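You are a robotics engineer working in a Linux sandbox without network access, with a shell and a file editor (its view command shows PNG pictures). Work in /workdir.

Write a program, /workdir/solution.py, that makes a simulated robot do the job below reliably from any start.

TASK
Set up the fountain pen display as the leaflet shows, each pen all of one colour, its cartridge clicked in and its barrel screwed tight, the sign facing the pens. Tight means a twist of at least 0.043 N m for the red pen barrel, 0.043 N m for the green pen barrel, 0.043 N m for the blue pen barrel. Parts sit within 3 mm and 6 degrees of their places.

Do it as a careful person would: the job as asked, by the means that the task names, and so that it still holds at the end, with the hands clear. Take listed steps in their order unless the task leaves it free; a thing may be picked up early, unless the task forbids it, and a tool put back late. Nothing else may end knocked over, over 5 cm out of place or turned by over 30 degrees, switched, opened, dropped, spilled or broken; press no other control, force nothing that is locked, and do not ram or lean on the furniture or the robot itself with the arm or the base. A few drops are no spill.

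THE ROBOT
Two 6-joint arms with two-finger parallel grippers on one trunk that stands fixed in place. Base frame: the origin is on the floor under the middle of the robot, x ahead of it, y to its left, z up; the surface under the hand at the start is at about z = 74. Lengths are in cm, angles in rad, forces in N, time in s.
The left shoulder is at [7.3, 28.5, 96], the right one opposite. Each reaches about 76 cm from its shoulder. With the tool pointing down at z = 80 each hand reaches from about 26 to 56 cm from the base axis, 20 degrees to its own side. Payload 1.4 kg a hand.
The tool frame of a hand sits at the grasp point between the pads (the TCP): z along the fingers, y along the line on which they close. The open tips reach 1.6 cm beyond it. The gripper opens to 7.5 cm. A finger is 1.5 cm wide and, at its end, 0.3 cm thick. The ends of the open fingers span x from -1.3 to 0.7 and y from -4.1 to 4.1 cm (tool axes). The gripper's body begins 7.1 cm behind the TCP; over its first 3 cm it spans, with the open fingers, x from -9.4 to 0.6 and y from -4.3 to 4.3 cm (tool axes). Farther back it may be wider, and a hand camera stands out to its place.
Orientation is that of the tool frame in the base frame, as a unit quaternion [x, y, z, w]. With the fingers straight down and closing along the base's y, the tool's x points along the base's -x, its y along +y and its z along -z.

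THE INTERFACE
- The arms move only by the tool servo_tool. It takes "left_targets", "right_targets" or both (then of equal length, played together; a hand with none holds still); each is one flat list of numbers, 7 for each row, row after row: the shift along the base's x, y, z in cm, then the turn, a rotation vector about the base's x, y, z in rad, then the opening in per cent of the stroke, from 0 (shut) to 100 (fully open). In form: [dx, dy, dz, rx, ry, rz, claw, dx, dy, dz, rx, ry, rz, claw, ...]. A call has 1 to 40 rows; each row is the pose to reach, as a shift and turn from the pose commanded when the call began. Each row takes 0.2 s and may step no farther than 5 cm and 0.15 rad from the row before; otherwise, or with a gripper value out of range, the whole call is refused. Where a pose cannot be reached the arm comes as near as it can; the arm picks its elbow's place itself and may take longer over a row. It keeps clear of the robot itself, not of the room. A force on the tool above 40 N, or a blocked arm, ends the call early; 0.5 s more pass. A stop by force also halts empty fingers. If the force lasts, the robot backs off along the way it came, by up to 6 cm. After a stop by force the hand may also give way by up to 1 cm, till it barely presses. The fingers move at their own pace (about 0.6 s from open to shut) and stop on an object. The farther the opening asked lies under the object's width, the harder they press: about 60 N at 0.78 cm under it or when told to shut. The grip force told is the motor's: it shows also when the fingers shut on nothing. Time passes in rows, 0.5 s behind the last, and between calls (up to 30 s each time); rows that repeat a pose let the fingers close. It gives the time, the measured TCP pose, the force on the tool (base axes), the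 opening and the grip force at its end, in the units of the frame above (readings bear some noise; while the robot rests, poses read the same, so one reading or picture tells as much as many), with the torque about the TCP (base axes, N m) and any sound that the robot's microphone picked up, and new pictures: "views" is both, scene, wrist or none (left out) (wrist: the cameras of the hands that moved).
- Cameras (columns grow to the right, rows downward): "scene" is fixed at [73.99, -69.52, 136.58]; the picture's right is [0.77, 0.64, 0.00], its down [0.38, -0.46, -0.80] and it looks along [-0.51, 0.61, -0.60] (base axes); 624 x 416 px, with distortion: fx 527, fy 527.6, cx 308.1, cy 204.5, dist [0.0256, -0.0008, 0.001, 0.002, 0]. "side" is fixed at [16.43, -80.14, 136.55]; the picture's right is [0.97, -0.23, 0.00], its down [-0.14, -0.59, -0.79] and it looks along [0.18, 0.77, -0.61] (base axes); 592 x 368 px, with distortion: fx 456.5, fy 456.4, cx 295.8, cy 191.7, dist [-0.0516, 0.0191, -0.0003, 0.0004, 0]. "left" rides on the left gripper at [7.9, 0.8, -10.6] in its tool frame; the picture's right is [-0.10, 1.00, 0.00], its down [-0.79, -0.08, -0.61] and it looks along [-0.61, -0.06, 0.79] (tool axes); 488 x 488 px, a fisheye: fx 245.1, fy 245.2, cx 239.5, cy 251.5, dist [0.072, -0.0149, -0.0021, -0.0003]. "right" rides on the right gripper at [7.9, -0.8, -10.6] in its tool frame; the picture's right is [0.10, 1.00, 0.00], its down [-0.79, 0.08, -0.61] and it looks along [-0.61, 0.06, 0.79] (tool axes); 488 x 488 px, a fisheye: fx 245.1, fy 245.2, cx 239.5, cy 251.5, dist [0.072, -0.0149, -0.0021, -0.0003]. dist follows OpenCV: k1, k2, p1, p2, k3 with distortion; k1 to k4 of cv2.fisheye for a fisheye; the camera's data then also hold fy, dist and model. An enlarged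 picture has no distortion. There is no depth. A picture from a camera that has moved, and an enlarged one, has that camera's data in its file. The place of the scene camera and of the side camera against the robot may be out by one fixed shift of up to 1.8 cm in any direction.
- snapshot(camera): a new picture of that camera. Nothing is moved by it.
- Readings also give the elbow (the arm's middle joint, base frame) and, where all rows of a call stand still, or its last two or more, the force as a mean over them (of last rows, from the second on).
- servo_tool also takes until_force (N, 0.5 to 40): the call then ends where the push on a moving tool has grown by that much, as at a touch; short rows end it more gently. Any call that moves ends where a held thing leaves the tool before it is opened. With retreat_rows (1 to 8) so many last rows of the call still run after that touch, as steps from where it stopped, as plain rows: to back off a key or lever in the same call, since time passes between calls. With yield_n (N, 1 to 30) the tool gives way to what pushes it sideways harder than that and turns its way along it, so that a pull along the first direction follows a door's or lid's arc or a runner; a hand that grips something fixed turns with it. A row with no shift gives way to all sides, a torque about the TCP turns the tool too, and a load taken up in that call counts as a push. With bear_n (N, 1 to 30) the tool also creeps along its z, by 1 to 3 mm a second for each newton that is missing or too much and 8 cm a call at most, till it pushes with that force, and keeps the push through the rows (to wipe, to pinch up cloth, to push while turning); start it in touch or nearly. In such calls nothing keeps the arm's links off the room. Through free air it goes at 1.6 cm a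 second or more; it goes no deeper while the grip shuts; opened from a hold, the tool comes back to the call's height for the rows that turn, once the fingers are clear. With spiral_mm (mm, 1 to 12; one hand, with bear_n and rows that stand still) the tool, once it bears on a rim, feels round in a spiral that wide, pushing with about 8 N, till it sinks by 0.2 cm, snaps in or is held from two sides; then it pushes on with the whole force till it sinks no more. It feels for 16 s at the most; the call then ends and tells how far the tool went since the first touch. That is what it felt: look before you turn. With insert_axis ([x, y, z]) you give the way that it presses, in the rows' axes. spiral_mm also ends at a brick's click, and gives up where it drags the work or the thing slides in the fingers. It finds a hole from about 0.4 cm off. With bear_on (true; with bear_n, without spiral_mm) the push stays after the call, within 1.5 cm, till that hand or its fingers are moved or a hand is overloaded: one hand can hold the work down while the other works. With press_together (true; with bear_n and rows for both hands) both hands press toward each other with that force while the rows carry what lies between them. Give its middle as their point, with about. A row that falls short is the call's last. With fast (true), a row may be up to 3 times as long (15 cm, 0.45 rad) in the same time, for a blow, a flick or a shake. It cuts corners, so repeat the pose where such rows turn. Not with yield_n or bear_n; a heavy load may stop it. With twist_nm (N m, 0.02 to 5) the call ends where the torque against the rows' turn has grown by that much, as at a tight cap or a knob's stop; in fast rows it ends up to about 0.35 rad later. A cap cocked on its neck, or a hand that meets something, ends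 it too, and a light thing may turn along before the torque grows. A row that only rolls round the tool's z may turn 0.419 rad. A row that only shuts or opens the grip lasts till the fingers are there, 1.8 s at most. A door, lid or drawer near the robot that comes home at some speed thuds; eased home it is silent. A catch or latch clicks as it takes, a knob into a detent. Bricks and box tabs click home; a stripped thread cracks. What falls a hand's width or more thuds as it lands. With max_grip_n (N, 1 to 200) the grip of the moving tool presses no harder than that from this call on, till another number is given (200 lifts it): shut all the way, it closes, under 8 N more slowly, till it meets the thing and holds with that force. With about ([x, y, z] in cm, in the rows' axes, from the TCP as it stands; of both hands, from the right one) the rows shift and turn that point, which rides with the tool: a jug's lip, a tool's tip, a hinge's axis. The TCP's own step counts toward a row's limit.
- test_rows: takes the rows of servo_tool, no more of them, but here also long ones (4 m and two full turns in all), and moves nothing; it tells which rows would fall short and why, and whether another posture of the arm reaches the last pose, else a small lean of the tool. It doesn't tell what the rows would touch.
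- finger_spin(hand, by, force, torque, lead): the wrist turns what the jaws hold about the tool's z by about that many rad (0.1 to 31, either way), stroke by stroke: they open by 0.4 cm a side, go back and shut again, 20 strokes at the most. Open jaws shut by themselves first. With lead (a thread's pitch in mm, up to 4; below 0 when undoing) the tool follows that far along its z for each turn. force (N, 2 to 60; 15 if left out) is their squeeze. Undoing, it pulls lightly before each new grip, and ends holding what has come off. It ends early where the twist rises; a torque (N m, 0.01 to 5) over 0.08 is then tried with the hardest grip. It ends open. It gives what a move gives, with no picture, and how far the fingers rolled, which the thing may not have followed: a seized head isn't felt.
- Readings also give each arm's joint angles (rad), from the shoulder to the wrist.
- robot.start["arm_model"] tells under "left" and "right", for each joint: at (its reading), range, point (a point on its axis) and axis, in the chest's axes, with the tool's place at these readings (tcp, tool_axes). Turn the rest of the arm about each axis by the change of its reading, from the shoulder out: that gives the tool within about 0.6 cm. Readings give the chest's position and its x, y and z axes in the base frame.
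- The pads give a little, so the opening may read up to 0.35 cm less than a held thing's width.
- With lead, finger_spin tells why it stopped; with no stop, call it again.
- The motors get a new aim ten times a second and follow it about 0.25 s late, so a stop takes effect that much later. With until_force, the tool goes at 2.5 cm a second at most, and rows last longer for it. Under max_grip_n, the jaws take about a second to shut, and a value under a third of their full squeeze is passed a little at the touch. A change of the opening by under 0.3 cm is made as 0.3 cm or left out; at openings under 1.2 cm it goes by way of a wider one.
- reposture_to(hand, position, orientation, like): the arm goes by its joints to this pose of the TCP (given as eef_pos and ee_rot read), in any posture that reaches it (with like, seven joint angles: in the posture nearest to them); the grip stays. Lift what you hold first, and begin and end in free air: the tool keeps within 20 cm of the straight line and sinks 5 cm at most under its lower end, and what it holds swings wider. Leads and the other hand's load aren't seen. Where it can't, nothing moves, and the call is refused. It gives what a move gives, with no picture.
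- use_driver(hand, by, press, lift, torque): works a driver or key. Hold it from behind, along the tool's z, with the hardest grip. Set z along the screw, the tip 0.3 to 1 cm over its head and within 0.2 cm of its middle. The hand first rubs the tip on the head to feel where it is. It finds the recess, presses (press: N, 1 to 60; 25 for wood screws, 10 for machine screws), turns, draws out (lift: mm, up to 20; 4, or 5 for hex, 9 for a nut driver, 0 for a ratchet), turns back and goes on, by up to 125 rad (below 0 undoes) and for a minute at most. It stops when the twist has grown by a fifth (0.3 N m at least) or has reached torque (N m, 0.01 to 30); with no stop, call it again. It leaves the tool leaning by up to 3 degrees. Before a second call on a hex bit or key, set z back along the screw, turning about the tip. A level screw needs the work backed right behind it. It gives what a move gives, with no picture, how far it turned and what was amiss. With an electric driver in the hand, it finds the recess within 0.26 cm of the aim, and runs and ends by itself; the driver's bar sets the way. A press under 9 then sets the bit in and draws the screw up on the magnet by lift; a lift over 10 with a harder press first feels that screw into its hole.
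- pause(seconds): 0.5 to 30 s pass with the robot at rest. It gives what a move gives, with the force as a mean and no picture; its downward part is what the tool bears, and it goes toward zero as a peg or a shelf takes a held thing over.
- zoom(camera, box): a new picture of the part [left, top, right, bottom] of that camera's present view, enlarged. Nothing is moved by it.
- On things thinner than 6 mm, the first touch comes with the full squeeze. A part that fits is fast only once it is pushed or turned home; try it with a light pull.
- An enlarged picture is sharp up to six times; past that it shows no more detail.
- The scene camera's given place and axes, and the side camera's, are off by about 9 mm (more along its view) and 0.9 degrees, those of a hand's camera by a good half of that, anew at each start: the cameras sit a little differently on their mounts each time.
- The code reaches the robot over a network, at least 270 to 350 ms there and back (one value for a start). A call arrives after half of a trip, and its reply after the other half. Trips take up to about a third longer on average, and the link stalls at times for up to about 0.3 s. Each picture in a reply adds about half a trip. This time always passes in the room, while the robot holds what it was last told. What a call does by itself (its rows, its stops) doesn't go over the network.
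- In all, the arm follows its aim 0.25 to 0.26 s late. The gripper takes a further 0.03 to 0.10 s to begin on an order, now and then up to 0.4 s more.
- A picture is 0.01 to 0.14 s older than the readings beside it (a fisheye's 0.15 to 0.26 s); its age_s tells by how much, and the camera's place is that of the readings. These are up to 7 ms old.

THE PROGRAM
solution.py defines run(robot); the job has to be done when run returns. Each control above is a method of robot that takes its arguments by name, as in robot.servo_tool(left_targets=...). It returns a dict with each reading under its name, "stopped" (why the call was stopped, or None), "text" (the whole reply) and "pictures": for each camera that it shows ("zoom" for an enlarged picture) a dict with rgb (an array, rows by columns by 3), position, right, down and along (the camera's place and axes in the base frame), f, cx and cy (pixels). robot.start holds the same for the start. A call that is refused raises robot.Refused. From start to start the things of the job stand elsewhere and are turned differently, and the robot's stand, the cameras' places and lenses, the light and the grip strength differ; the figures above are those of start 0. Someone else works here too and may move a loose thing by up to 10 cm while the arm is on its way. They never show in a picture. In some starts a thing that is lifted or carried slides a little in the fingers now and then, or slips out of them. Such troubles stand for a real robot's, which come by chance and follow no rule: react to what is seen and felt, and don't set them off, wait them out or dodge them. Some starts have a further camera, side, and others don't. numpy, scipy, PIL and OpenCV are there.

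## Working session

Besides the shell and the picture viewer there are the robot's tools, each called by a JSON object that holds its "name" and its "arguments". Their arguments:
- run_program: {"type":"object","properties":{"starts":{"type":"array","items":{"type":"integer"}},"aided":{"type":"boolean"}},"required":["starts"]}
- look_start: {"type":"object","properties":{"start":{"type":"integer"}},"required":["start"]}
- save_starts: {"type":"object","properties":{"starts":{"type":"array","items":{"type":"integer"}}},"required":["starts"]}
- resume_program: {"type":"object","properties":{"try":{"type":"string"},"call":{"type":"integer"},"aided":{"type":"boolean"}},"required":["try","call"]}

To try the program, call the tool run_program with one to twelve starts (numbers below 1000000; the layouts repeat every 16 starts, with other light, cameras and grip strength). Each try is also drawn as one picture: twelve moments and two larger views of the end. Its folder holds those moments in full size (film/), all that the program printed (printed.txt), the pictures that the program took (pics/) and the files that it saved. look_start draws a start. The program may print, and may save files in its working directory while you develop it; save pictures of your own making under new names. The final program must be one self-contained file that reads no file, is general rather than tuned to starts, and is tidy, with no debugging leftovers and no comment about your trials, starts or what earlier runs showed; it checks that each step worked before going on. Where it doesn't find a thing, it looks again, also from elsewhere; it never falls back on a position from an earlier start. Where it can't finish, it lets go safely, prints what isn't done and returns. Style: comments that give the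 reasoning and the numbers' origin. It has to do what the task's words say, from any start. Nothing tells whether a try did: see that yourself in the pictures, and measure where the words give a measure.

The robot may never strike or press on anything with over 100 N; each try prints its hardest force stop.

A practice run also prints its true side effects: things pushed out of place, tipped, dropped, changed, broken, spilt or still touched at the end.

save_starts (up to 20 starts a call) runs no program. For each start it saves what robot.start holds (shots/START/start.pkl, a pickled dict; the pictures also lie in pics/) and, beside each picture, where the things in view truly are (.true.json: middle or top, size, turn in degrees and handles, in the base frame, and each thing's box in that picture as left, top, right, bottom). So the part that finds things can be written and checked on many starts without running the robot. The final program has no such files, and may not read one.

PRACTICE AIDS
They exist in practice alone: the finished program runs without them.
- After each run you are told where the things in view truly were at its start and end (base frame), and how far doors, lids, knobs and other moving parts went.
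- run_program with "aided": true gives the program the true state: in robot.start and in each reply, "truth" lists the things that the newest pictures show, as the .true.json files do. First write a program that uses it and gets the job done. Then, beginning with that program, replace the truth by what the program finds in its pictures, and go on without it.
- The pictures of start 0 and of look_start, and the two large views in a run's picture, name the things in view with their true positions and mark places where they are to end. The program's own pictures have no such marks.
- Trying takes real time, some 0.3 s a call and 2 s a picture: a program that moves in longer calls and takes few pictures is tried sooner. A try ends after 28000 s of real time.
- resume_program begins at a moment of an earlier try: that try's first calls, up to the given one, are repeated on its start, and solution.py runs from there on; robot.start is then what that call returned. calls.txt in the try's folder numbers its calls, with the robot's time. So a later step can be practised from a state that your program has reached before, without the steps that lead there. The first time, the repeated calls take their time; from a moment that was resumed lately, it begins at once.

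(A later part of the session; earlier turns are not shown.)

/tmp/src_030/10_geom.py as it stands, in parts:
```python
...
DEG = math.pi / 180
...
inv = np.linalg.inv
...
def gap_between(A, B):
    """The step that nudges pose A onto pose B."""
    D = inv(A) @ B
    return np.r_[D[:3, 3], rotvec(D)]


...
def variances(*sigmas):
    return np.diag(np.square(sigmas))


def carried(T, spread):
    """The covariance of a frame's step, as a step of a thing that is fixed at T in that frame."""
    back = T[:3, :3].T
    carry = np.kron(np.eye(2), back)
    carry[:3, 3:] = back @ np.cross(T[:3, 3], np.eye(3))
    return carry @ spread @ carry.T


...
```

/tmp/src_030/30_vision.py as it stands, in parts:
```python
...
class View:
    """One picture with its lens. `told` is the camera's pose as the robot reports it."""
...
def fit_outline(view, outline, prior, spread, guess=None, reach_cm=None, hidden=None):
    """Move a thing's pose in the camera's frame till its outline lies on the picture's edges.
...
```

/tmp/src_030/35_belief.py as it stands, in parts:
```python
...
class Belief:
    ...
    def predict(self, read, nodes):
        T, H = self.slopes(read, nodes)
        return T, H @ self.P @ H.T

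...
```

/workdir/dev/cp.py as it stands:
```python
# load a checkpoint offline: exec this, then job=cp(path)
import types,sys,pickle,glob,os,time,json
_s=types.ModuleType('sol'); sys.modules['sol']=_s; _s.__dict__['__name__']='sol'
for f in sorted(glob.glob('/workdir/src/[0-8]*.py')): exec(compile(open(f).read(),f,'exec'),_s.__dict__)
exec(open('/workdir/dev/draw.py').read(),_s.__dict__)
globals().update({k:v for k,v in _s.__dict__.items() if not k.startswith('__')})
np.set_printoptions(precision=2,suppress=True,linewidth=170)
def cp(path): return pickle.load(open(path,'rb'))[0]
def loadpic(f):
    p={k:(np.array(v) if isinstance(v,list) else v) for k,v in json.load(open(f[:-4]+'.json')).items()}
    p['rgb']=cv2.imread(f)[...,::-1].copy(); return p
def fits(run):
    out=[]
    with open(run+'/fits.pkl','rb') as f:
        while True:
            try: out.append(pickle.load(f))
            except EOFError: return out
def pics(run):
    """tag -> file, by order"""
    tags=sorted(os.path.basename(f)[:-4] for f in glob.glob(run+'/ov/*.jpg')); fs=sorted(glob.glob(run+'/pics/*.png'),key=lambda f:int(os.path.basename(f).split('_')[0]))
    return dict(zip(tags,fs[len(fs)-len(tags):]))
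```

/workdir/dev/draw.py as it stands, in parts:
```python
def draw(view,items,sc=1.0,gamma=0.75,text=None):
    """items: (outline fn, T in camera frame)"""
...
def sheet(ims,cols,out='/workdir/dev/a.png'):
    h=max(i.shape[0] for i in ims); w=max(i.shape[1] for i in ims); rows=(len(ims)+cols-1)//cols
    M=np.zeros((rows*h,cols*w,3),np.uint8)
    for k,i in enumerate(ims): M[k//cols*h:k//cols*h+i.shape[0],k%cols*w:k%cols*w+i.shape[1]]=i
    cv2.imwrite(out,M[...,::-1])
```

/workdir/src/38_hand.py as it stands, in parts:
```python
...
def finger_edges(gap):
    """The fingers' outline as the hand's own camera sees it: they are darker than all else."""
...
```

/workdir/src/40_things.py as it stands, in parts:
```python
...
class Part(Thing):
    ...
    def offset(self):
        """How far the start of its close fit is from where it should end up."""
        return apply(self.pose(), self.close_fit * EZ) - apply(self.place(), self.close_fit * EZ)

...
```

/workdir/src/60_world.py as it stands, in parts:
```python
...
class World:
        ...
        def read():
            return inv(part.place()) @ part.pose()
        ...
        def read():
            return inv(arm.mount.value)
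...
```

```bash
cd /workdir && cat > dev/t5.py <<'E'
exec(open('/workdir/dev/cp.py').read())
run=sys.argv[1]
for k in range(12):
    f=f'runs/{run}/cp_{k}.pkl'
    if not os.path.exists(f): continue
    job=cp(f); w=job.world
    for a in w.arms[:1] if len(sys.argv)<3 else w.arms:
        g=gap_between(a.told_mount,a.mount.value); P=w.belief.P
        print(k,a.name,'mount',g[:3],g[3:]/DEG,'sd',np.sqrt(np.diag(P)[a.mount.at])*[1,1,1,57,57,57],'off',a.offset.value/DEG,'foot',a.foot.value*[1,1,1,57,57,57],'cap',a.cap.value)
E
python dev/t5.py 031_start124; cat dev/hooks.py 2>/dev/null | head -150; ls dev
```

```text
0 left mount [-0.32 -0.43  0.21] [0.25 0.33 0.03] sd [0.07 0.05 0.03 0.19 0.26 0.13] off [-1.06  1.65 -0.42  0.51 -1.14  5.29] foot [-0.42  0.36  0.8  -0.24 -0.5   0.96] cap [0. 0. 0. 0. 0. 0.]
1 left mount [-0.34 -0.43  0.17] [ 0.2   0.39 -0.04] sd [0.06 0.04 0.03 0.17 0.24 0.13] off [-4.25  4.48 -2.96 -1.08 -1.67  3.06] foot [-1.81  1.06  1.42 -0.66 -0.55 -0.46] cap [0. 0. 0. 0. 0. 0.]
2 left mount [-0.36 -0.49  0.14] [-0.15  0.42 -0.03] sd [0.06 0.04 0.03 0.14 0.2  0.13] off [-5.19  3.25 -0.32 -2.18 -1.73  3.23] foot [-0.6   0.36  2.5  -0.22 -0.71 -0.19] cap [-0.3  -0.2  -0.21 -0.2  -0.2  -0.2 ]
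3 left mount [-0.35 -0.47  0.12] [-0.06  0.36 -0.05] sd [0.05 0.03 0.03 0.13 0.2  0.13] off [-4.97  3.44 -0.74 -1.77 -1.39  3.17] foot [-0.54  0.54  2.18 -0.16 -1.2  -0.33] cap [-0.34 -0.2  -0.21 -0.2  -0.2  -0.2 ]
4 left mount [-0.35 -0.47  0.12] [-0.06  0.36 -0.05] sd [0.05 0.03 0.03 0.13 0.2  0.13] off [-4.96  3.42 -0.74 -1.75 -1.4   3.16] foot [-0.54  0.54  2.16 -0.17 -1.21 -0.33] cap [-0.34 -0.2  -0.2  -0.2  -0.2  -0.2 ]
5 left mount [-0.35 -0.47  0.12] [-0.06  0.36 -0.05] sd [0.05 0.03 0.03 0.13 0.2  0.13] off [-4.96  3.42 -0.74 -1.75 -1.4   3.16] foot [-0.54  0.53  2.16 -0.17 -1.22 -0.32] cap [-0.34 -0.2  -0.2  -0.2  -0.2  -0.2 ]
6 left mount [-0.39 -0.46  0.05] [-0.1   0.45 -0.07] sd [0.04 0.03 0.03 0.1  0.16 0.12] off [-5.05  3.61 -2.12 -1.85 -2.46  1.84] foot [-0.67  2.06  2.42 -0.94 -0.05 -1.73] cap [-0.33 -0.27 -0.25 -0.28 -0.28 -0.28]
7 left mount [-0.43 -0.46  0.04] [-0.1   0.59 -0.08] sd [0.04 0.03 0.03 0.09 0.16 0.12] off [-4.81  3.5  -1.89 -1.83 -2.11  2.16] foot [-0.69  1.9   2.59 -0.67  0.04 -1.44] cap [-0.4  -0.4  -0.4  -0.35 -0.35 -0.35]
8 left mount [-0.43 -0.46  0.03] [-0.12  0.59 -0.07] sd [0.04 0.03 0.03 0.09 0.15 0.12] off [-4.88  3.48 -1.92 -1.77 -2.18  2.17] foot [-0.65  1.94  2.61 -0.79  0.11 -1.48] cap [-0.4  -0.32 -0.41 -0.36 -0.36 -0.36]
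9 left mount [-0.45 -0.44 -0.02] [-0.06  0.63 -0.16] sd [0.04 0.02 0.03 0.08 0.14 0.12] off [-4.7   3.87 -2.62 -1.39 -2.06  2.17] foot [-0.63  1.96  2.46 -0.68 -0.12 -1.46] cap [-0.38 -0.21 -0.26 -0.34 -0.34 -0.34]
10 left mount [-0.45 -0.44 -0.02] [-0.06  0.63 -0.16] sd [0.04 0.02 0.03 0.08 0.14 0.12] off [-4.7   3.87 -2.61 -1.4  -2.06  2.17] foot [-0.63  1.95  2.47 -0.67 -0.13 -1.45] cap [-0.38 -0.2  -0.26 -0.34 -0.34 -0.34]


# ======================= development hooks (not in the final program) =======================
import os, pickle, sys, time, traceback
np.set_printoptions(precision=2, suppress=True, linewidth=200)
exec(open('/workdir/dev/draw.py').read())
class DEV: calls=0; t=0.0; depth=0; n=0; job=None; f=None; view=None; items=[]; notes=[]; pics=0; robot=None
def log(*a):
    if DEV.f is None: DEV.f=open('log.txt','w'); os.makedirs('ov',exist_ok=True)
    print('%4d %4.0f'%(DEV.calls,DEV.t),' '*DEV.depth,*a,file=DEV.f,flush=True)
def nm(x):
    if hasattr(x,'name'): return x.name
    if isinstance(x,Grip):
        return 'grip(tilt %.0f w %.2f span %.2f c %.1f)'%(math.degrees(math.atan2(-x.T[2,0],-x.T[2,2])),x.width,x.span,x.cost)
    if isinstance(x,(list,tuple)): return '['+','.join(nm(y) for y in x)+']'
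    if isinstance(x,float): return '%.2f'%x
    if isinstance(x,np.ndarray): return str(x) if x.size<8 else 'arr'
    return '' if callable(x) else str(x)
class Spy:
    def __init__(s,r): s.__dict__['r']=r
    def __getattr__(s,k):
        f=getattr(s.r,k)
        if k in('start','Refused'): return f
        def call(**kw):
            DEV.calls+=1; r=f(**kw); DEV.t=r.get('time_s',DEV.t)
            if k in('zoom','snapshot'): DEV.pics+=1
            odd=[l for l in r['text'].split('\n') if any(w in l.lower() for w in('sound','click','thud','crack','short','heard','left the'))]
            if k=='test_rows' and odd: log('TEST',r['text'][:600])
            elif r.get('stopped') or odd: log('!!',k,r.get('stopped'),' / '.join(odd)[:300])
            return r
        return call
    def __reduce__(s): return (int,())
def traced(cls,*names):
    for n in names:
        def mk(f,n):
            def g(self,*a,**k):
                log('>',n,*[nm(x) for x in a]); DEV.depth+=1
                try: return f(self,*a,**k)
                finally: DEV.depth-=1
            return g
        if hasattr(cls,n): setattr(cls,n,mk(getattr(cls,n),n))
def flush_view():
    if DEV.view is not None:
        v,name=DEV.view
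        cv2.imwrite('ov/%s.jpg'%name,draw(v,DEV.items,1.0,0.6,name+'\n'+'\n'.join(DEV.notes))[...,::-1])
    DEV.view,DEV.items,DEV.notes=None,[],[]
_pic=World.picture
def picture(self,eye,*a,**k):
    flush_view(); v=_pic(self,eye,*a,**k); v.tag='%04d_%s'%(DEV.calls,eye.name); DEV.view=(v,v.tag); return v
World.picture=picture
def note(view,th,fit,col,what):
    if DEV.view and DEV.view[0] is view and fit.seen:
        DEV.items.append((th.outline,fit.T,col)); DEV.notes.append('%s %s %.2f/%d'%(what,th.name,fit.agree,fit.seen))
_fit,_learn,_search,_obs=World.fit,World.learn,World.search,World.observe
def fit(self,eye,view,th,*a,**k):
    f=_fit(self,eye,view,th,*a,**k); f.view=view; DEV.last=f; return f
def search(self,eye,view,th,least,*a):
    f=_search(self,eye,view,th,least,*a)
    if f is None: log('  search',eye.name,th.name,'none')
    else: f.view=view
    return f
def learn(self,eye,th,f):
    if len(f.rows)==1: log('  %s roll %.1f'%(eye.name,f.rest[0]*0.02/DEG)); return _learn(self,eye,th,f)
    rd,nd=lambda: inv(eye.camera())@th.pose(),eye.camera_nodes()+th.nodes()
    su=self.belief.surprise(rd,nd,f); T0=rd(); _learn(self,eye,th,f); T1=rd(); d=gap_between(T0,T1)
    view=getattr(f,'view',DEV.last.view if hasattr(DEV,'last') else None); f.view=view
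    note(f.view,th,Fit(T1,agree=f.agree,seen=f.seen),(0,255,255),'')
    log('  %s sees %s %.2f/%d su %.1f d %s r %s'%(eye.name,th.name,f.agree,f.seen,su,10*(T1-T0)[:3,3].round(2),(d[3:]/DEG).round(1)))
    with open('fits.pkl','ab') as o: pickle.dump((getattr(f.view,'tag',None),th.name,T1,f.agree,eye.camera(),th.parent and th.parent.name),o)
def observe(self,eye,view,th,*a,**k):
    r=_obs(self,eye,view,th,*a,**k)
    if r is False: note(view,th,DEV.last,(255,0,0),'NO'); log('  %s MISSES %s %.2f/%d'%(eye.name,th.name,DEV.last.agree,DEV.last.seen))
    return r
World.fit,World.learn,World.search,World.observe=fit,learn,search,observe
_cf=Arm.can_follow
def can_follow(self,path):
    r=_cf(self,path)
    if not r: log('PATH',self.chain.low,self.chain.high,*[self.readings(q)+self.sag for q in path[::4]])
    return r
Arm.can_follow=can_follow
_follow,_grip=Arm.follow,Arm.grip
def follow(self,path,*a,**k):
    _follow(self,path,*a,**k); T=self.pose()
    log('  %s %d rows at %s miss mm %s q %s'%(self.name,len(path),T[:3,3].round(1),(10*(T-self.chain.fk(path[-1]))[:3,3]).round(1),np.round(1e3*(self.angles()-path[-1])).astype(int)))
def grip(self,*a,**k):
    _grip(self,*a,**k); log('  %s grip %s -> gap %.2f force %.1f'%(self.name,a,self.gap,self.reply[self.name+'_grasp_force']))
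Arm.follow,Arm.grip=follow,grip
for cls in (Lookout,Hands,globals().get('Job')):
    if cls: traced(cls,*[n for n,f in vars(cls).items() if callable(f) and n[0]!='_' and n not in
        ('look','nearest_arms','park','travel','furnish','set_out','insist_on','spot','way','stages','parked','try_to','work','vote','seen_anyhow','check_hold','sight') and not isinstance(f,staticmethod)])
for _n in('stir','scrub'):
    def _mk(f,n):
        def g(*a): log('>',n); return f(*a)
        return staticmethod(g)
    setattr(Hands,_n,_mk(getattr(Hands,_n),_n))
def after(cls,n,f):
    g=getattr(cls,n)
    def h(self,*a,**k):
        try: r=g(self,*a,**k)
        except Exception: f(self,'exc',*a); raise
        f(self,r,*a); return r
    setattr(cls,n,h)
after(Hands,'probe',lambda s,r,arm,rod: log('height %.2f'%(rod.offset()[2]-rod.entry),rod.offset()))
after(Job,'try_to',lambda s,r,*a: r is not None and log('TROUBLE',r))
after(Arm,'take_stock',lambda s,r: log('STOCK',s.name))
_put=World.put
def put(self,th,par,T,sp):
    if sys._getframe(1).f_code.co_name=='inspect' and sp[2,2]<0.01:
        o=th.offset(); log('OFF',th.name,'aside %.2f height %.2f + %.2f lean %.1f'%(norm(o[:2]),o[2],th.base.offset()[2] if isinstance(th.base,Nib) else 0,lean_of(inv(th.place())@th.pose())/DEG))
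    _put(self,th,par,T,sp)
World.put=put
def insp(s,r,arm,th,*a):
    if isinstance(r,str):
        o=th.offset(); log('OFF BAD',th.name,'aside %.2f height %.2f + %.2f lean %.1f'%(norm(o[:2]),o[2],th.base.offset()[2] if isinstance(th.base,Nib) else 0,lean_of(inv(th.place())@th.pose())/DEG))
    if isinstance(th,Barrel) and a: log('TW %.2f'%th.turns_made)
after(Job,'inspect',insp)
def report(job):
    w=job.world
    for th in w.known():
        T=th.pose(); log('  =',th.name,apply(T,(0,0,getattr(th,'length',0)/2)).round(2),'yaw %.1f'%(yaw_of(T)/DEG if not(isinstance(th,Rod) and th.lies()) else math.atan2(-T[1,2],-T[0,2])/DEG-90),'lean %.1f'%(lean_of(T)/DEG),th.parent and th.parent.name)
    for a in w.arms: log('  =',a.name,'offsets',a.offset.value/DEG,'sd',np.sqrt(np.diag(w.belief.P)[a.offset.at])/DEG,'foot',a.foot.value*(1,1,1,1e3,1e3,1e3),'cap %.3f'%(0.13*np.exp(a.cap.value[2])),'sd %.2f'%w.belief.P[a.cap.at,a.cap.at][2,2]**.5)
def save(job,name):
    for e in job.world.arms+job.world.fixed: e.lens._blurred={}
    for a in job.world.arms: a.reply={k:v for k,v in a.reply.items() if k!='pictures'}
    pickle.dump((job,DEV.calls),open('cp_%s.pkl'%name,'wb')); log('CHECKPOINT',name,DEV.calls)
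def load(path,robot):
    job,DEV.calls=pickle.load(open(path,'rb')); job.world.robot=robot
    for a in job.world.arms: a.robot=robot
    return job
class _M: pass
_m=_M(); _m.__dict__=globals(); sys.modules['sol']=_m
for _c in list(globals().values()):
    if isinstance(_c,type) and _c.__module__==Thing.__module__ and _c is not Thing: _c.__module__='sol'
Thing.__module__='sol'
_run=run
def run(robot):
    t0=time.process_time()
    try: main(Spy(robot))
    except Exception as e:
        log(traceback.format_exc()); print('EXC',repr(e)[:200])
    flush_view()
    if DEV.job: report(DEV.job)
    print('calls',DEV.calls,'pics',DEV.pics,'t %.0f'%DEV.t,'cpu %.0f'%(time.process_time()-t0))
F
L
V
a.png
an1.py
an10.pkl
an10.py
an11.py
an12.pkl
an12.py
an13.pkl
an13.py
an14.pkl
an14.py
an15.py
an16.py
an17.py
an2.py
an3.py
an4.py
an5.py
an6.py
an7.py
an8.py
an9.py
b.png
b1.py
b2.py
b3.py
b4.py
b5.py
b6.py
base.py
bottle.pkl
cal.pkl
cmp.py
cp.py
crop.py
draw.py
e1.py
e2.py
e3.py
e4.py
e5.py
e6.py
ed.py
edge.py
feas.py
hooks.py
kin.py
kin0.py
lay.py
lib.py
m1.py
m2.py
m3.py
m_left0.png
m_left1.png
m_right0.png
m_right1.png
m_scene0.png
m_scene1.png
m_side0.png
m_side1.png
mont.py
ov.py
pecks.py
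rect.py
sh1.py
sh2.py
st0.py
t1.py
t2.py
t3.py
t4.py
t5.py
truth.py
xarm.py
zat.py
```

```bash
cd /workdir && cat dev/draw.py; cat > dev/t6.py <<'E'
exec(open('/workdir/dev/cp.py').read())
run='runs/031_start124'
P=pics(run); job=cp(run+'/cp_6.pkl'); w=job.world; a=w.arms[0]
tags=[t for t in P if t.endswith('left')]
out=[]
for t in [tags[0],tags[3],tags[12],tags[40],'0497_left','0508_left']:
    v=View(loadpic(P[t])); print(t,P[t])
    cv2.imwrite(f'/tmp/f_{t}.png',v.rgb[...,::-1] if hasattr(v,'rgb') else 0); out.append(f'/tmp/f_{t}.png')
print(' '.join(out))
E
python dev/t6.py; ls runs/031_start124/ov | grep left | head -20 | tr '\n' ' '; sed -n 1,200p src/30_vision.py
```

```text
def draw(view,items,sc=1.0,gamma=0.75,text=None):
    """items: (outline fn, T in camera frame)"""
    im=(255*(view.rgb/255)**gamma).astype(np.uint8)
    im[view.hidden>0]=im[view.hidden>0]*0.85+np.array([22,0,22])
    im=cv2.resize(im,None,fx=sc,fy=sc,interpolation=cv2.INTER_CUBIC if sc>=1 else cv2.INTER_AREA)
    for it in items:
        outline,T=it[:2]; col=it[2] if len(it)>2 else (0,255,255)
        P=apply(T,outline(inv(T)[:3,3])[:,:3]); P=P[P[:,2]>1]
        for u in view.pixels(P):
            x,y=(int(round(x)) for x in np.clip((u+.5)*sc-.5,-99,9999))
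            if sc*view.f[0]/np.linalg.norm(T[:3,3])>12: cv2.circle(im,(x,y),1,col,-1)
            elif 0<=x<im.shape[1] and 0<=y<im.shape[0]: im[y,x]=col
    if text:
        for k,l in enumerate(text.split('\n')):
            cv2.putText(im,l,(3,12+13*k),0,0.42,(0,0,0),3); cv2.putText(im,l,(3,12+13*k),0,0.42,(255,255,0),1)
    return im
def sheet(ims,cols,out='/workdir/dev/a.png'):
    h=max(i.shape[0] for i in ims); w=max(i.shape[1] for i in ims); rows=(len(ims)+cols-1)//cols
    M=np.zeros((rows*h,cols*w,3),np.uint8)
    for k,i in enumerate(ims): M[k//cols*h:k//cols*h+i.shape[0],k%cols*w:k%cols*w+i.shape[1]]=i
    cv2.imwrite(out,M[...,::-1])
0013_left runs/031_start124/pics/016_left.png
0018_left runs/031_start124/pics/022_zoom.png
0069_left runs/031_start124/pics/086_zoom.png
0174_left runs/031_start124/pics/205_zoom.png
0497_left runs/031_start124/pics/546_zoom.png
0508_left runs/031_start124/pics/557_left.png
/tmp/f_0013_left.png /tmp/f_0018_left.png /tmp/f_0069_left.png /tmp/f_0174_left.png /tmp/f_0497_left.png /tmp/f_0508_left.png
0013_left.jpg 0014_left.jpg 0016_left.jpg 0018_left.jpg 0020_left.jpg 0022_left.jpg 0024_left.jpg 0026_left.jpg 0061_left.jpg 0063_left.jpg 0065_left.jpg 0067_left.jpg 0069_left.jpg 0071_left.jpg 0073_left.jpg 0077_left.jpg 0080_left.jpg 0081_left.jpg 0085_left.jpg 0089_left.jpg 

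# ----------------------------------------------------------------------------------------------
# Pictures, and fitting a known outline to one.
# ----------------------------------------------------------------------------------------------

# Typical tints as (log R/G, log B/G), with the picture balanced so that the table has its own.
TINTS = {"table": (-0.27, -0.21), "white": (0.0, 0.0), "wood": (0.2, -0.42),
         "red": (0.8, 0.0), "green": (-0.68, -0.56), "blue": (-0.35, 0.55)}
SHADES = list(TINTS) + ["dark", "unseen"]


class View:
    """One picture with its lens. `told` is the camera's pose as the robot reports it."""

    def __init__(self, picture):
        self.rgb = np.asarray(picture["rgb"], np.float32)
        self.size = np.array(self.rgb.shape[1::-1])
        axes = np.array([picture["right"], picture["down"], picture["along"]], float).T
        self.told = pose(Rotation.from_matrix(axes).as_matrix(), picture["position"])
        self.f = np.array([picture["f"], picture.get("fy", picture["f"])], float)
        self.centre = np.array([picture["cx"], picture["cy"]], float)
        self.dist = None if picture.get("dist") is None else np.asarray(picture["dist"], float)
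        self.fisheye = picture.get("model") == "fisheye"
        self.hidden = np.zeros(self.rgb.shape[:2], np.uint8)
        self._blurred = {}

    def pixels(self, points):
        """Points in the camera's frame -> pixels."""
        P = np.asarray(points, float)
        if self.fisheye:
            r = np.maximum(np.hypot(P[..., 0], P[..., 1]), 1e-9)
            t = np.minimum(np.arctan2(r, P[..., 2]), 1.5)
            k1, k2, k3, k4 = self.dist[:4]
            t2 = t * t
            bent = t * (1 + t2 * (k1 + t2 * (k2 + t2 * (k3 + t2 * k4))))
            return P[..., :2] * (bent / r)[..., None] * self.f + self.centre
        u = P[..., :2] / np.maximum(P[..., 2:], 0.05)
        if self.dist is not None:
            k1, k2, p1, p2 = self.dist[:4]
            x, y = u[..., 0], u[..., 1]
            r2 = np.minimum(x * x + y * y, 2.0)
            s = 1 + k1 * r2 + k2 * r2 * r2
            u = np.stack([x * s + 2 * p1 * x * y + p2 * (r2 + 2 * x * x),
                          y * s + p1 * (r2 + 2 * y * y) + 2 * p2 * x * y], -1)
        return u * self.f + self.centre

    def blurred(self, sigma):
        if sigma not in self._blurred:
            self._blurred[sigma] = cv2.GaussianBlur(self.rgb, (0, 0), sigma)
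        return self._blurred[sigma]

    def sample(self, uv, sigma=0.7):
        uv = np.asarray(uv, np.float32)
        grid = uv.reshape(len(uv), -1, 2)
        found = cv2.remap(self.blurred(sigma), grid[..., 0], grid[..., 1], cv2.INTER_LINEAR,
                          borderMode=cv2.BORDER_REPLICATE)
        return found.reshape(uv.shape[:-1] + (3,))

    def shows(self, uv):
        """Which pixels lie in the picture and are not behind the robot."""
        inside = np.all((uv > 2) & (uv < self.size - 3), axis=-1)
        if self.fisheye:
            inside &= np.linalg.norm(uv - self.centre, axis=-1) < 0.6 * self.size[0]
        at = np.clip(uv, 0, self.size - 1).astype(int)
        return inside & (self.hidden[at[..., 1], at[..., 0]] == 0)

    def hide(self, solids, margin):
        """Mark what convex solids (corner lists in the camera's frame) cover, plus a margin."""
        for corners in solids:
            corners = corners[corners[:, 2] > 0.5]
            if len(corners) < 3:
                continue
            hull = cv2.convexHull(np.clip(self.pixels(corners), -9999, 9999).astype(np.int32))
            cv2.fillConvexPoly(self.hidden, hull, 1)
            rim = margin * self.f[0] / np.linalg.norm(corners, axis=1).mean()
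            cv2.polylines(self.hidden, [hull], True, 1, int(min(2 * rim + 2, 200)))

    def shades(self, uv, table):
        """The index in SHADES of what each pixel shows, given the table's colour in this camera."""
        rgb = self.sample(uv)
        level = np.log(rgb + 8) - np.log(table + 8)
        tint = level[..., ::2] - level[..., 1:2] + TINTS["table"]
        found = np.argmin([np.square(tint - typical).sum(axis=-1) for typical in TINTS.values()], axis=0)
        found[rgb.max(axis=-1) < 0.27 * table.max()] = SHADES.index("dark")
        found[~self.shows(uv)] = SHADES.index("unseen")
        return found


# How the colour changes when an edge is crossed outward; ANY accepts every change.
ANY = np.zeros(3)
LIGHTER = unit([1, 1, 1])
LEAVING = {"red": unit([-2, 1, 1]), "green": unit([1, -2, 1]), "blue": unit([1, 1, -2])}


def edge_rows(points, along, outward, change, weight=1.0):
    """An outline is an array with one row per sample: place, tangent, outward, change, weight."""
    rows = np.zeros((len(points), 13))
    rows[:, :3], rows[:, 3:6], rows[:, 6:9] = points, along, outward
    rows[:, 9:12], rows[:, 12] = change, weight
    return rows


def line_edge(a, b, outward, change, step, weight=1.0):
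    a, b = np.asarray(a, float), np.asarray(b, float)
    n = max(2, round(norm(b - a) / step))
    part = (np.arange(n) + 1) / (n + 1)
    return edge_rows(a + np.outer(part, b - a), unit(b - a), outward, change, weight)


def polygon_edge(corners, change, step, weight=1.0):
    corners = np.asarray(corners, float)
    return np.vstack([line_edge(a, b, unit((a + b) / 2 - corners.mean(axis=0)), change, step, weight)
                      for a, b in zip(corners, np.roll(corners, -1, axis=0))])


def circle_edge(centre, radius, change, n, weight=1.0, middle=0.0, span=2 * math.pi, outward=None):
    a = middle + span * ((np.arange(n) + 0.5) / n - 0.5)
    out = np.c_[np.cos(a), np.sin(a), np.zeros(n)]
    return edge_rows(np.asarray(centre, float) + radius * out, np.c_[-out[:, 1], out[:, 0], out[:, 2]],
                     out if outward is None else outward, change, weight)


def near_arc(eye, z, radius, outward, change, weight=1.0, span=2.1):
    """The part of a ring round the z axis that faces the eye."""
    return circle_edge((0, 0, z), radius, change, round(4.3 * span), weight, math.atan2(eye[1], eye[0]), span, outward)


def flanks(eye, low, high, change, step, weight=1.0):
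    """The two sides of a cylinder or cone between rings (z, radius), as seen from the eye."""
    (z0, r0), (z1, r1) = low, high
    touch = (r0 + (r1 - r0) / (z1 - z0) * (eye[2] - z0)) / max(math.hypot(eye[0], eye[1]), 1e-6)
    if abs(touch) > 0.9:
        return np.zeros((0, 13))
    angles = math.atan2(eye[1], eye[0]) + math.acos(touch) * np.array([-1, 1])
    return np.vstack([line_edge(r0 * out + z0 * EZ, r1 * out + z1 * EZ, out, change, step, weight)
                      for out in np.c_[np.cos(angles), np.sin(angles), np.zeros(2)]])


def box_edges(eye, low, high, step, foot=1.0):
    """The edges of a box that show from the eye. Its lower ones, lost in shadow, weigh `foot`."""
    parts = []
    for axis in range(3):
        i, j = (axis + 1) % 3, (axis + 2) % 3
        for si, sj in itertools.product((-1, 1), repeat=2):
            a = np.array(low, float)
            a[i], a[j] = (high if si > 0 else low)[i], (high if sj > 0 else low)[j]
            if si * (eye[i] - a[i]) > 0 or sj * (eye[j] - a[j]) > 0:
                b = a.copy()
                b[axis] = high[axis]
                parts.append(line_edge(a, b, unit(si * np.eye(3)[i] + sj * np.eye(3)[j]), ANY, step,
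                                       foot if b[2] == low[2] else 1.0))
    return np.vstack(parts)


def skyline(eye, low, high, rounding, change, step):
    """The outer edges of a box that is padded all round by `rounding`, as seen from the eye."""
    parts = []
    for axis in range(3):
        i, j = (axis + 1) % 3, (axis + 2) % 3
        for si, sj in itertools.product((-1, 1), repeat=2):
            a = np.array(low, float)
            a[i], a[j] = (high if si > 0 else low)[i], (high if sj > 0 else low)[j]
            if (si * (eye[i] - a[i]) > rounding) != (sj * (eye[j] - a[j]) > rounding):
                b, out = a.copy(), unit(np.cross(np.eye(3)[axis], eye - a))
                b[axis] = high[axis]
                out *= np.sign(si * out[i] + sj * out[j])
                parts.append(line_edge(a + rounding * out, b + rounding * out, out, change, step,
                                       0.4 if b[2] == low[2] else 1.0))
    return np.vstack(parts)


def rectangle(x, y, z, half_x, half_y):
    return np.array([[x - half_x, y - half_y, z], [x + half_x, y - half_y, z],
                     [x + half_x, y + half_y, z], [x - half_x, y + half_y, z]])


def hexagon(x, y, z, across_flats):
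    """Its flats face along x."""
    a = math.pi / 6 + np.arange(6) * math.pi / 3
    return np.c_[np.cos(a), np.sin(a), np.zeros(6)] * across_flats / math.sqrt(3) + (x, y, z)


def find_edges(view, uv, normal, change, reach):
    """Along each normal, the two likeliest edges: their offsets (pixels) and strengths."""
    step = 1.0 if reach <= 14 else 2.0 if reach <= 40 else 3.0
    s = np.arange(-math.ceil(reach / step) - 2, math.ceil(reach / step) + 3) * step
    line = uv[:, None] + s[None, :, None] * normal[:, None]
    side = np.c_[-normal[:, 1], normal[:, 0]][:, None] * 1.3 * step
    profile = sum(view.sample(line + k * side, 0.7 * step) for k in (-1, 0, 1)) / 3
    signed = np.any(change != 0, axis=1)[:, None]

    def slope(values):
        g = values[:, 2:] - values[:, :-2]
        return np.where(signed, np.einsum("nsc,nc->ns", g, change), np.linalg.norm(g, axis=2))

    # Ratios of brightness rank the edges, as they stay the same in shadow. Plain differences
    # place them, as the lens blurs those evenly.
    ratio, plain = slope(np.log(profile + 14)), np.linalg.norm(profile[:, 2:] - profile[:, :-2], axis=2)
    rank = ratio[:, 1:-1][ WARN:0@0.560] global loadsave.cpp:1063 imwrite_ Unsupported depth image for selected encoder is fallbacked to CV_8U.
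```

```bash
cd /workdir && cat > dev/t6.py <<'E'
exec(open('/workdir/dev/cp.py').read())
run='runs/031_start124'
P=pics(run); job=cp(run+'/cp_6.pkl'); w=job.world; a=w.arms[0]
ims=[]
for t,gap in [('0013_left',7.49),('0069_left',None),('0497_left',2.95),('0508_left',2.35)]:
    v=View(loadpic(P[t]))
    if gap is None: continue
    E=finger_edges(gap)
    T=inv(a.mount.value); T0=inv(a.told_mount)
    for TT,sp in ((T,w.belief.predict(lambda: inv(a.mount.value),[a.mount])[1]),(T0,carried(inv(T0)@np.eye(4),variances(.4,.4,.4,.007,.007,.007)))):
        f=fit_outline(v,lambda e:E,TT,sp+Belief.FLOOR); print(t,'agree %.2f'%f.agree,f.seen,gap_between(a.told_mount,inv(f.T))*[1,1,1,57,57,57])
    sc=2 if v.fisheye else 1.2
    im=draw(v,[(lambda e:E,T,(0,255,255)),(lambda e:E,T0,(255,255,0))],sc,0.6,t)
    ims.append(im[im.shape[0]//3:])
sheet(ims,2)
E
python dev/t6.py; sed -n 200,313p src/30_vision.py
```

```text
0013_left agree 0.54 98 [-0.39 -0.45  0.05 -0.07  0.47 -0.06]
0013_left agree 0.55 98 [-0.38 -0.44 -0.19  0.02  0.14  0.09]
0497_left agree 0.12 52 [-0.39 -0.46  0.05 -0.1   0.44 -0.07]
0497_left agree 0.95 56 [-0.61 -0.49 -0.92 -0.35 -0.   -0.12]
0508_left agree 0.13 98 [-0.39 -0.46  0.05 -0.1   0.45 -0.08]
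0508_left agree 1.00 98 [-0.56 -0.37 -0.67  0.15 -0.06 -0.09]
    rank = ratio[:, 1:-1]
    peak = (rank >= ratio[:, :-2]) & (rank > ratio[:, 2:]) & (rank > 0.04)
    score = np.where(peak, np.minimum(rank, 0.3) + 0.1 * rank, 0) * np.exp(-0.5 * (s[2:-2] / reach) ** 2)
    offsets, strengths, row = [], [], np.arange(len(uv))
    for _ in range(2):
        k = score.argmax(axis=1)
        strengths.append(np.where(score[row, k] > 0, rank[row, k], 0))
        score[row, k] = 0
        near = np.clip(k[:, None] + np.arange(3), 1, plain.shape[1] - 2)
        j = near[row, np.take_along_axis(plain, near, 1).argmax(axis=1)]
        a, b, c = (plain[row, j + d] for d in (-1, 0, 1))
        offsets.append(s[j + 1] + step * np.clip(0.5 * (c - a) / np.maximum(2 * b - a - c, 1e-6), -1, 1))
    return np.array(offsets).T, np.array(strengths).T


class Fit:
    """What a picture tells of a pose: `rows @ (step from T) = rest`, each row good to about 1."""

    def __init__(self, T, rows=np.zeros((0, 6)), rest=None, agree=0.0, count=0, seen=0):
        self.T, self.rows, self.rest = T, rows, np.zeros(len(rows)) if rest is None else rest
        self.agree, self.count, self.seen = agree, count, seen

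    @property
    def score(self):
        return self.count * self.agree ** 3


def pixel_slopes(view, T, points, normal):
    """How far each sample moves along its normal for a step of the pose."""
    P = apply(T, points)
    here = view.pixels(P)
    pull = np.stack([((view.pixels(P + 1e-3 * axis) - here) * normal).sum(axis=1) for axis in T[:3, :3].T], 1) / 1e-3
    return here, np.c_[pull, np.cross(points, pull)]


def likely_poses(view, outline, T, spread, hidden):
    """Of thousands of poses drawn around T, the few at which the outline lies best on changes of colour."""
    eye = inv(T)[:3, 3]
    edges = outline(eye)
    edges = edges[~hidden(edges[:, :3], eye)]
    edges = edges[::1 + len(edges) // 120]
    steps = np.random.default_rng(0).multivariate_normal(np.zeros(6), spread, 4000, check_valid="ignore")
    poses = np.tile(np.eye(4), (len(steps), 1, 1))
    poses[:, :3, :3], poses[:, :3, 3] = Rotation.from_rotvec(steps[:, 3:]).as_matrix(), steps[:, :3]
    poses, blur = T @ poses, max(1, round(0.08 * view.f[0] / norm(eye)))
    inner, outer = (view.pixels(apply(poses, edges[:, :3] + way * edges[:, 6:9])) for way in (-0.16, 0.16))
    change = np.log(view.sample(outer, blur) + 14) - np.log(view.sample(inner, blur) + 14)
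    # A change of the expected kind says more than just any change.
    strength = np.where(edges[:, 9:12].any(axis=1), np.tanh((change * edges[:, 9:12]).sum(axis=2) / 0.4),
                        0.5 * np.tanh(np.linalg.norm(change, axis=2) / 0.4))
    score = np.where(view.shows(inner) & view.shows(outer), strength, 0.2) @ edges[:, 12]
    places, found = view.pixels(apply(poses, edges[::8, :3])), []
    for _ in range(5):
        found.append(score.argmax())
        score[np.linalg.norm(places - places[found[-1]], axis=2).mean(axis=1) < 3 * blur] = -np.inf
    return poses[found]


def fit_outline(view, outline, prior, spread, guess=None, reach_cm=None, hidden=None):
    """Move a thing's pose in the camera's frame till its outline lies on the picture's edges.

    outline(eye) gives the edges seen from a point of the thing's frame. The pose is expected at
    `prior` with covariance `spread`. hidden(points, eye) tells which samples other things cover.
    """
    T = prior if guess is None else guess
    # A seventh unknown lets the whole outline swell, as blur and exposure make it do.
    stiffness = np.diag(np.r_[np.zeros(6), 1 / 0.4 ** 2])
    stiffness[:6, :6] = inv(spread + 1e-10 * np.eye(6))
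    reach, swell = None, 0.0
    while True:
        eye = inv(T)[:3, 3]
        edges = outline(eye)
        P = apply(T, edges[:, :3])
        uv = view.pixels(P)
        seen = view.shows(uv) & (P[:, 2] > 1)
        if hidden and seen.any():
            seen[seen] = ~hidden(edges[seen, :3], eye)
        if seen.sum() < 8:
            return Fit(T)
        edges, uv, per_cm = edges[seen], uv[seen], view.f[0] / np.median(np.linalg.norm(P[seen], axis=1))
        tangent, outward = (view.pixels(apply(T, edges[:, :3] + 0.01 * edges[:, k:k + 3])) - uv for k in (3, 6))
        normal = unit(np.c_[-tangent[:, 1], tangent[:, 0]])
        normal *= np.where((normal * outward).sum(axis=1) < 0, -1, 1)[:, None]
        finest = max(2.5, 0.05 * per_cm)
        if reach is None:
            J = pixel_slopes(view, T, edges[:, :3], normal)[1]
            likely = 2.5 * math.sqrt(np.percentile(((J @ spread) * J).sum(axis=1), 80))
            reach = max(min(likely, (reach_cm or 1.2) * per_cm, 70), 1.6 * finest)
        offsets, strengths = find_edges(view, uv, normal, edges[:, 9:12], reach)
        strengths *= view.shows(uv[:, None] + offsets[..., None] * normal[:, None])
        row = np.arange(len(uv))
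        for part in (0.5, 0.28, 0.18):
            scale = part * reach
            now, J = pixel_slopes(view, T, edges[:, :3], normal)
            J = np.c_[J, np.ones(len(J))]
            miss = offsets - ((now - uv) * normal).sum(axis=1)[:, None] - swell
            trust = np.minimum(strengths / 0.15, 1) / (1 + (miss / (1.5 * scale)) ** 2) ** 2
            best = trust.argmax(axis=1)
            miss, trust = miss[row, best], trust[row, best]
            # Neighbouring samples share their errors, so each counts for a quarter.
            w = 0.25 * trust * edges[:, 12] / scale ** 2
            info, pull = J.T @ (J * w[:, None]), J.T @ (w * miss)
            step = np.linalg.solve(info + stiffness, pull + stiffness @ np.r_[gap_between(T, prior), -swell])
            T, swell = nudge(T, step[:6]), swell + step[6]
        if reach <= finest:
            break
        reach = max(finest, 0.55 * reach)
    good = (np.abs(miss) < 0.5 * finest) & (strengths[row, best] > 0)
    pull = pull - info @ step - stiffness[6] * swell
    share = info[:6, 6] / (info[6, 6] + stiffness[6, 6])
    sizes, axes = np.linalg.eigh(info[:6, :6] - np.outer(share, info[6, :6]))
    sizes, axes = np.sqrt(sizes[sizes > 1e-3]), axes[:, sizes > 1e-3]
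    return Fit(T, axes.T * sizes[:, None], axes.T @ (pull[:6] - share * pull[6]) / sizes,
               float(np.average(good, weights=edges[:, 12])), int(good.sum()), len(good))
```

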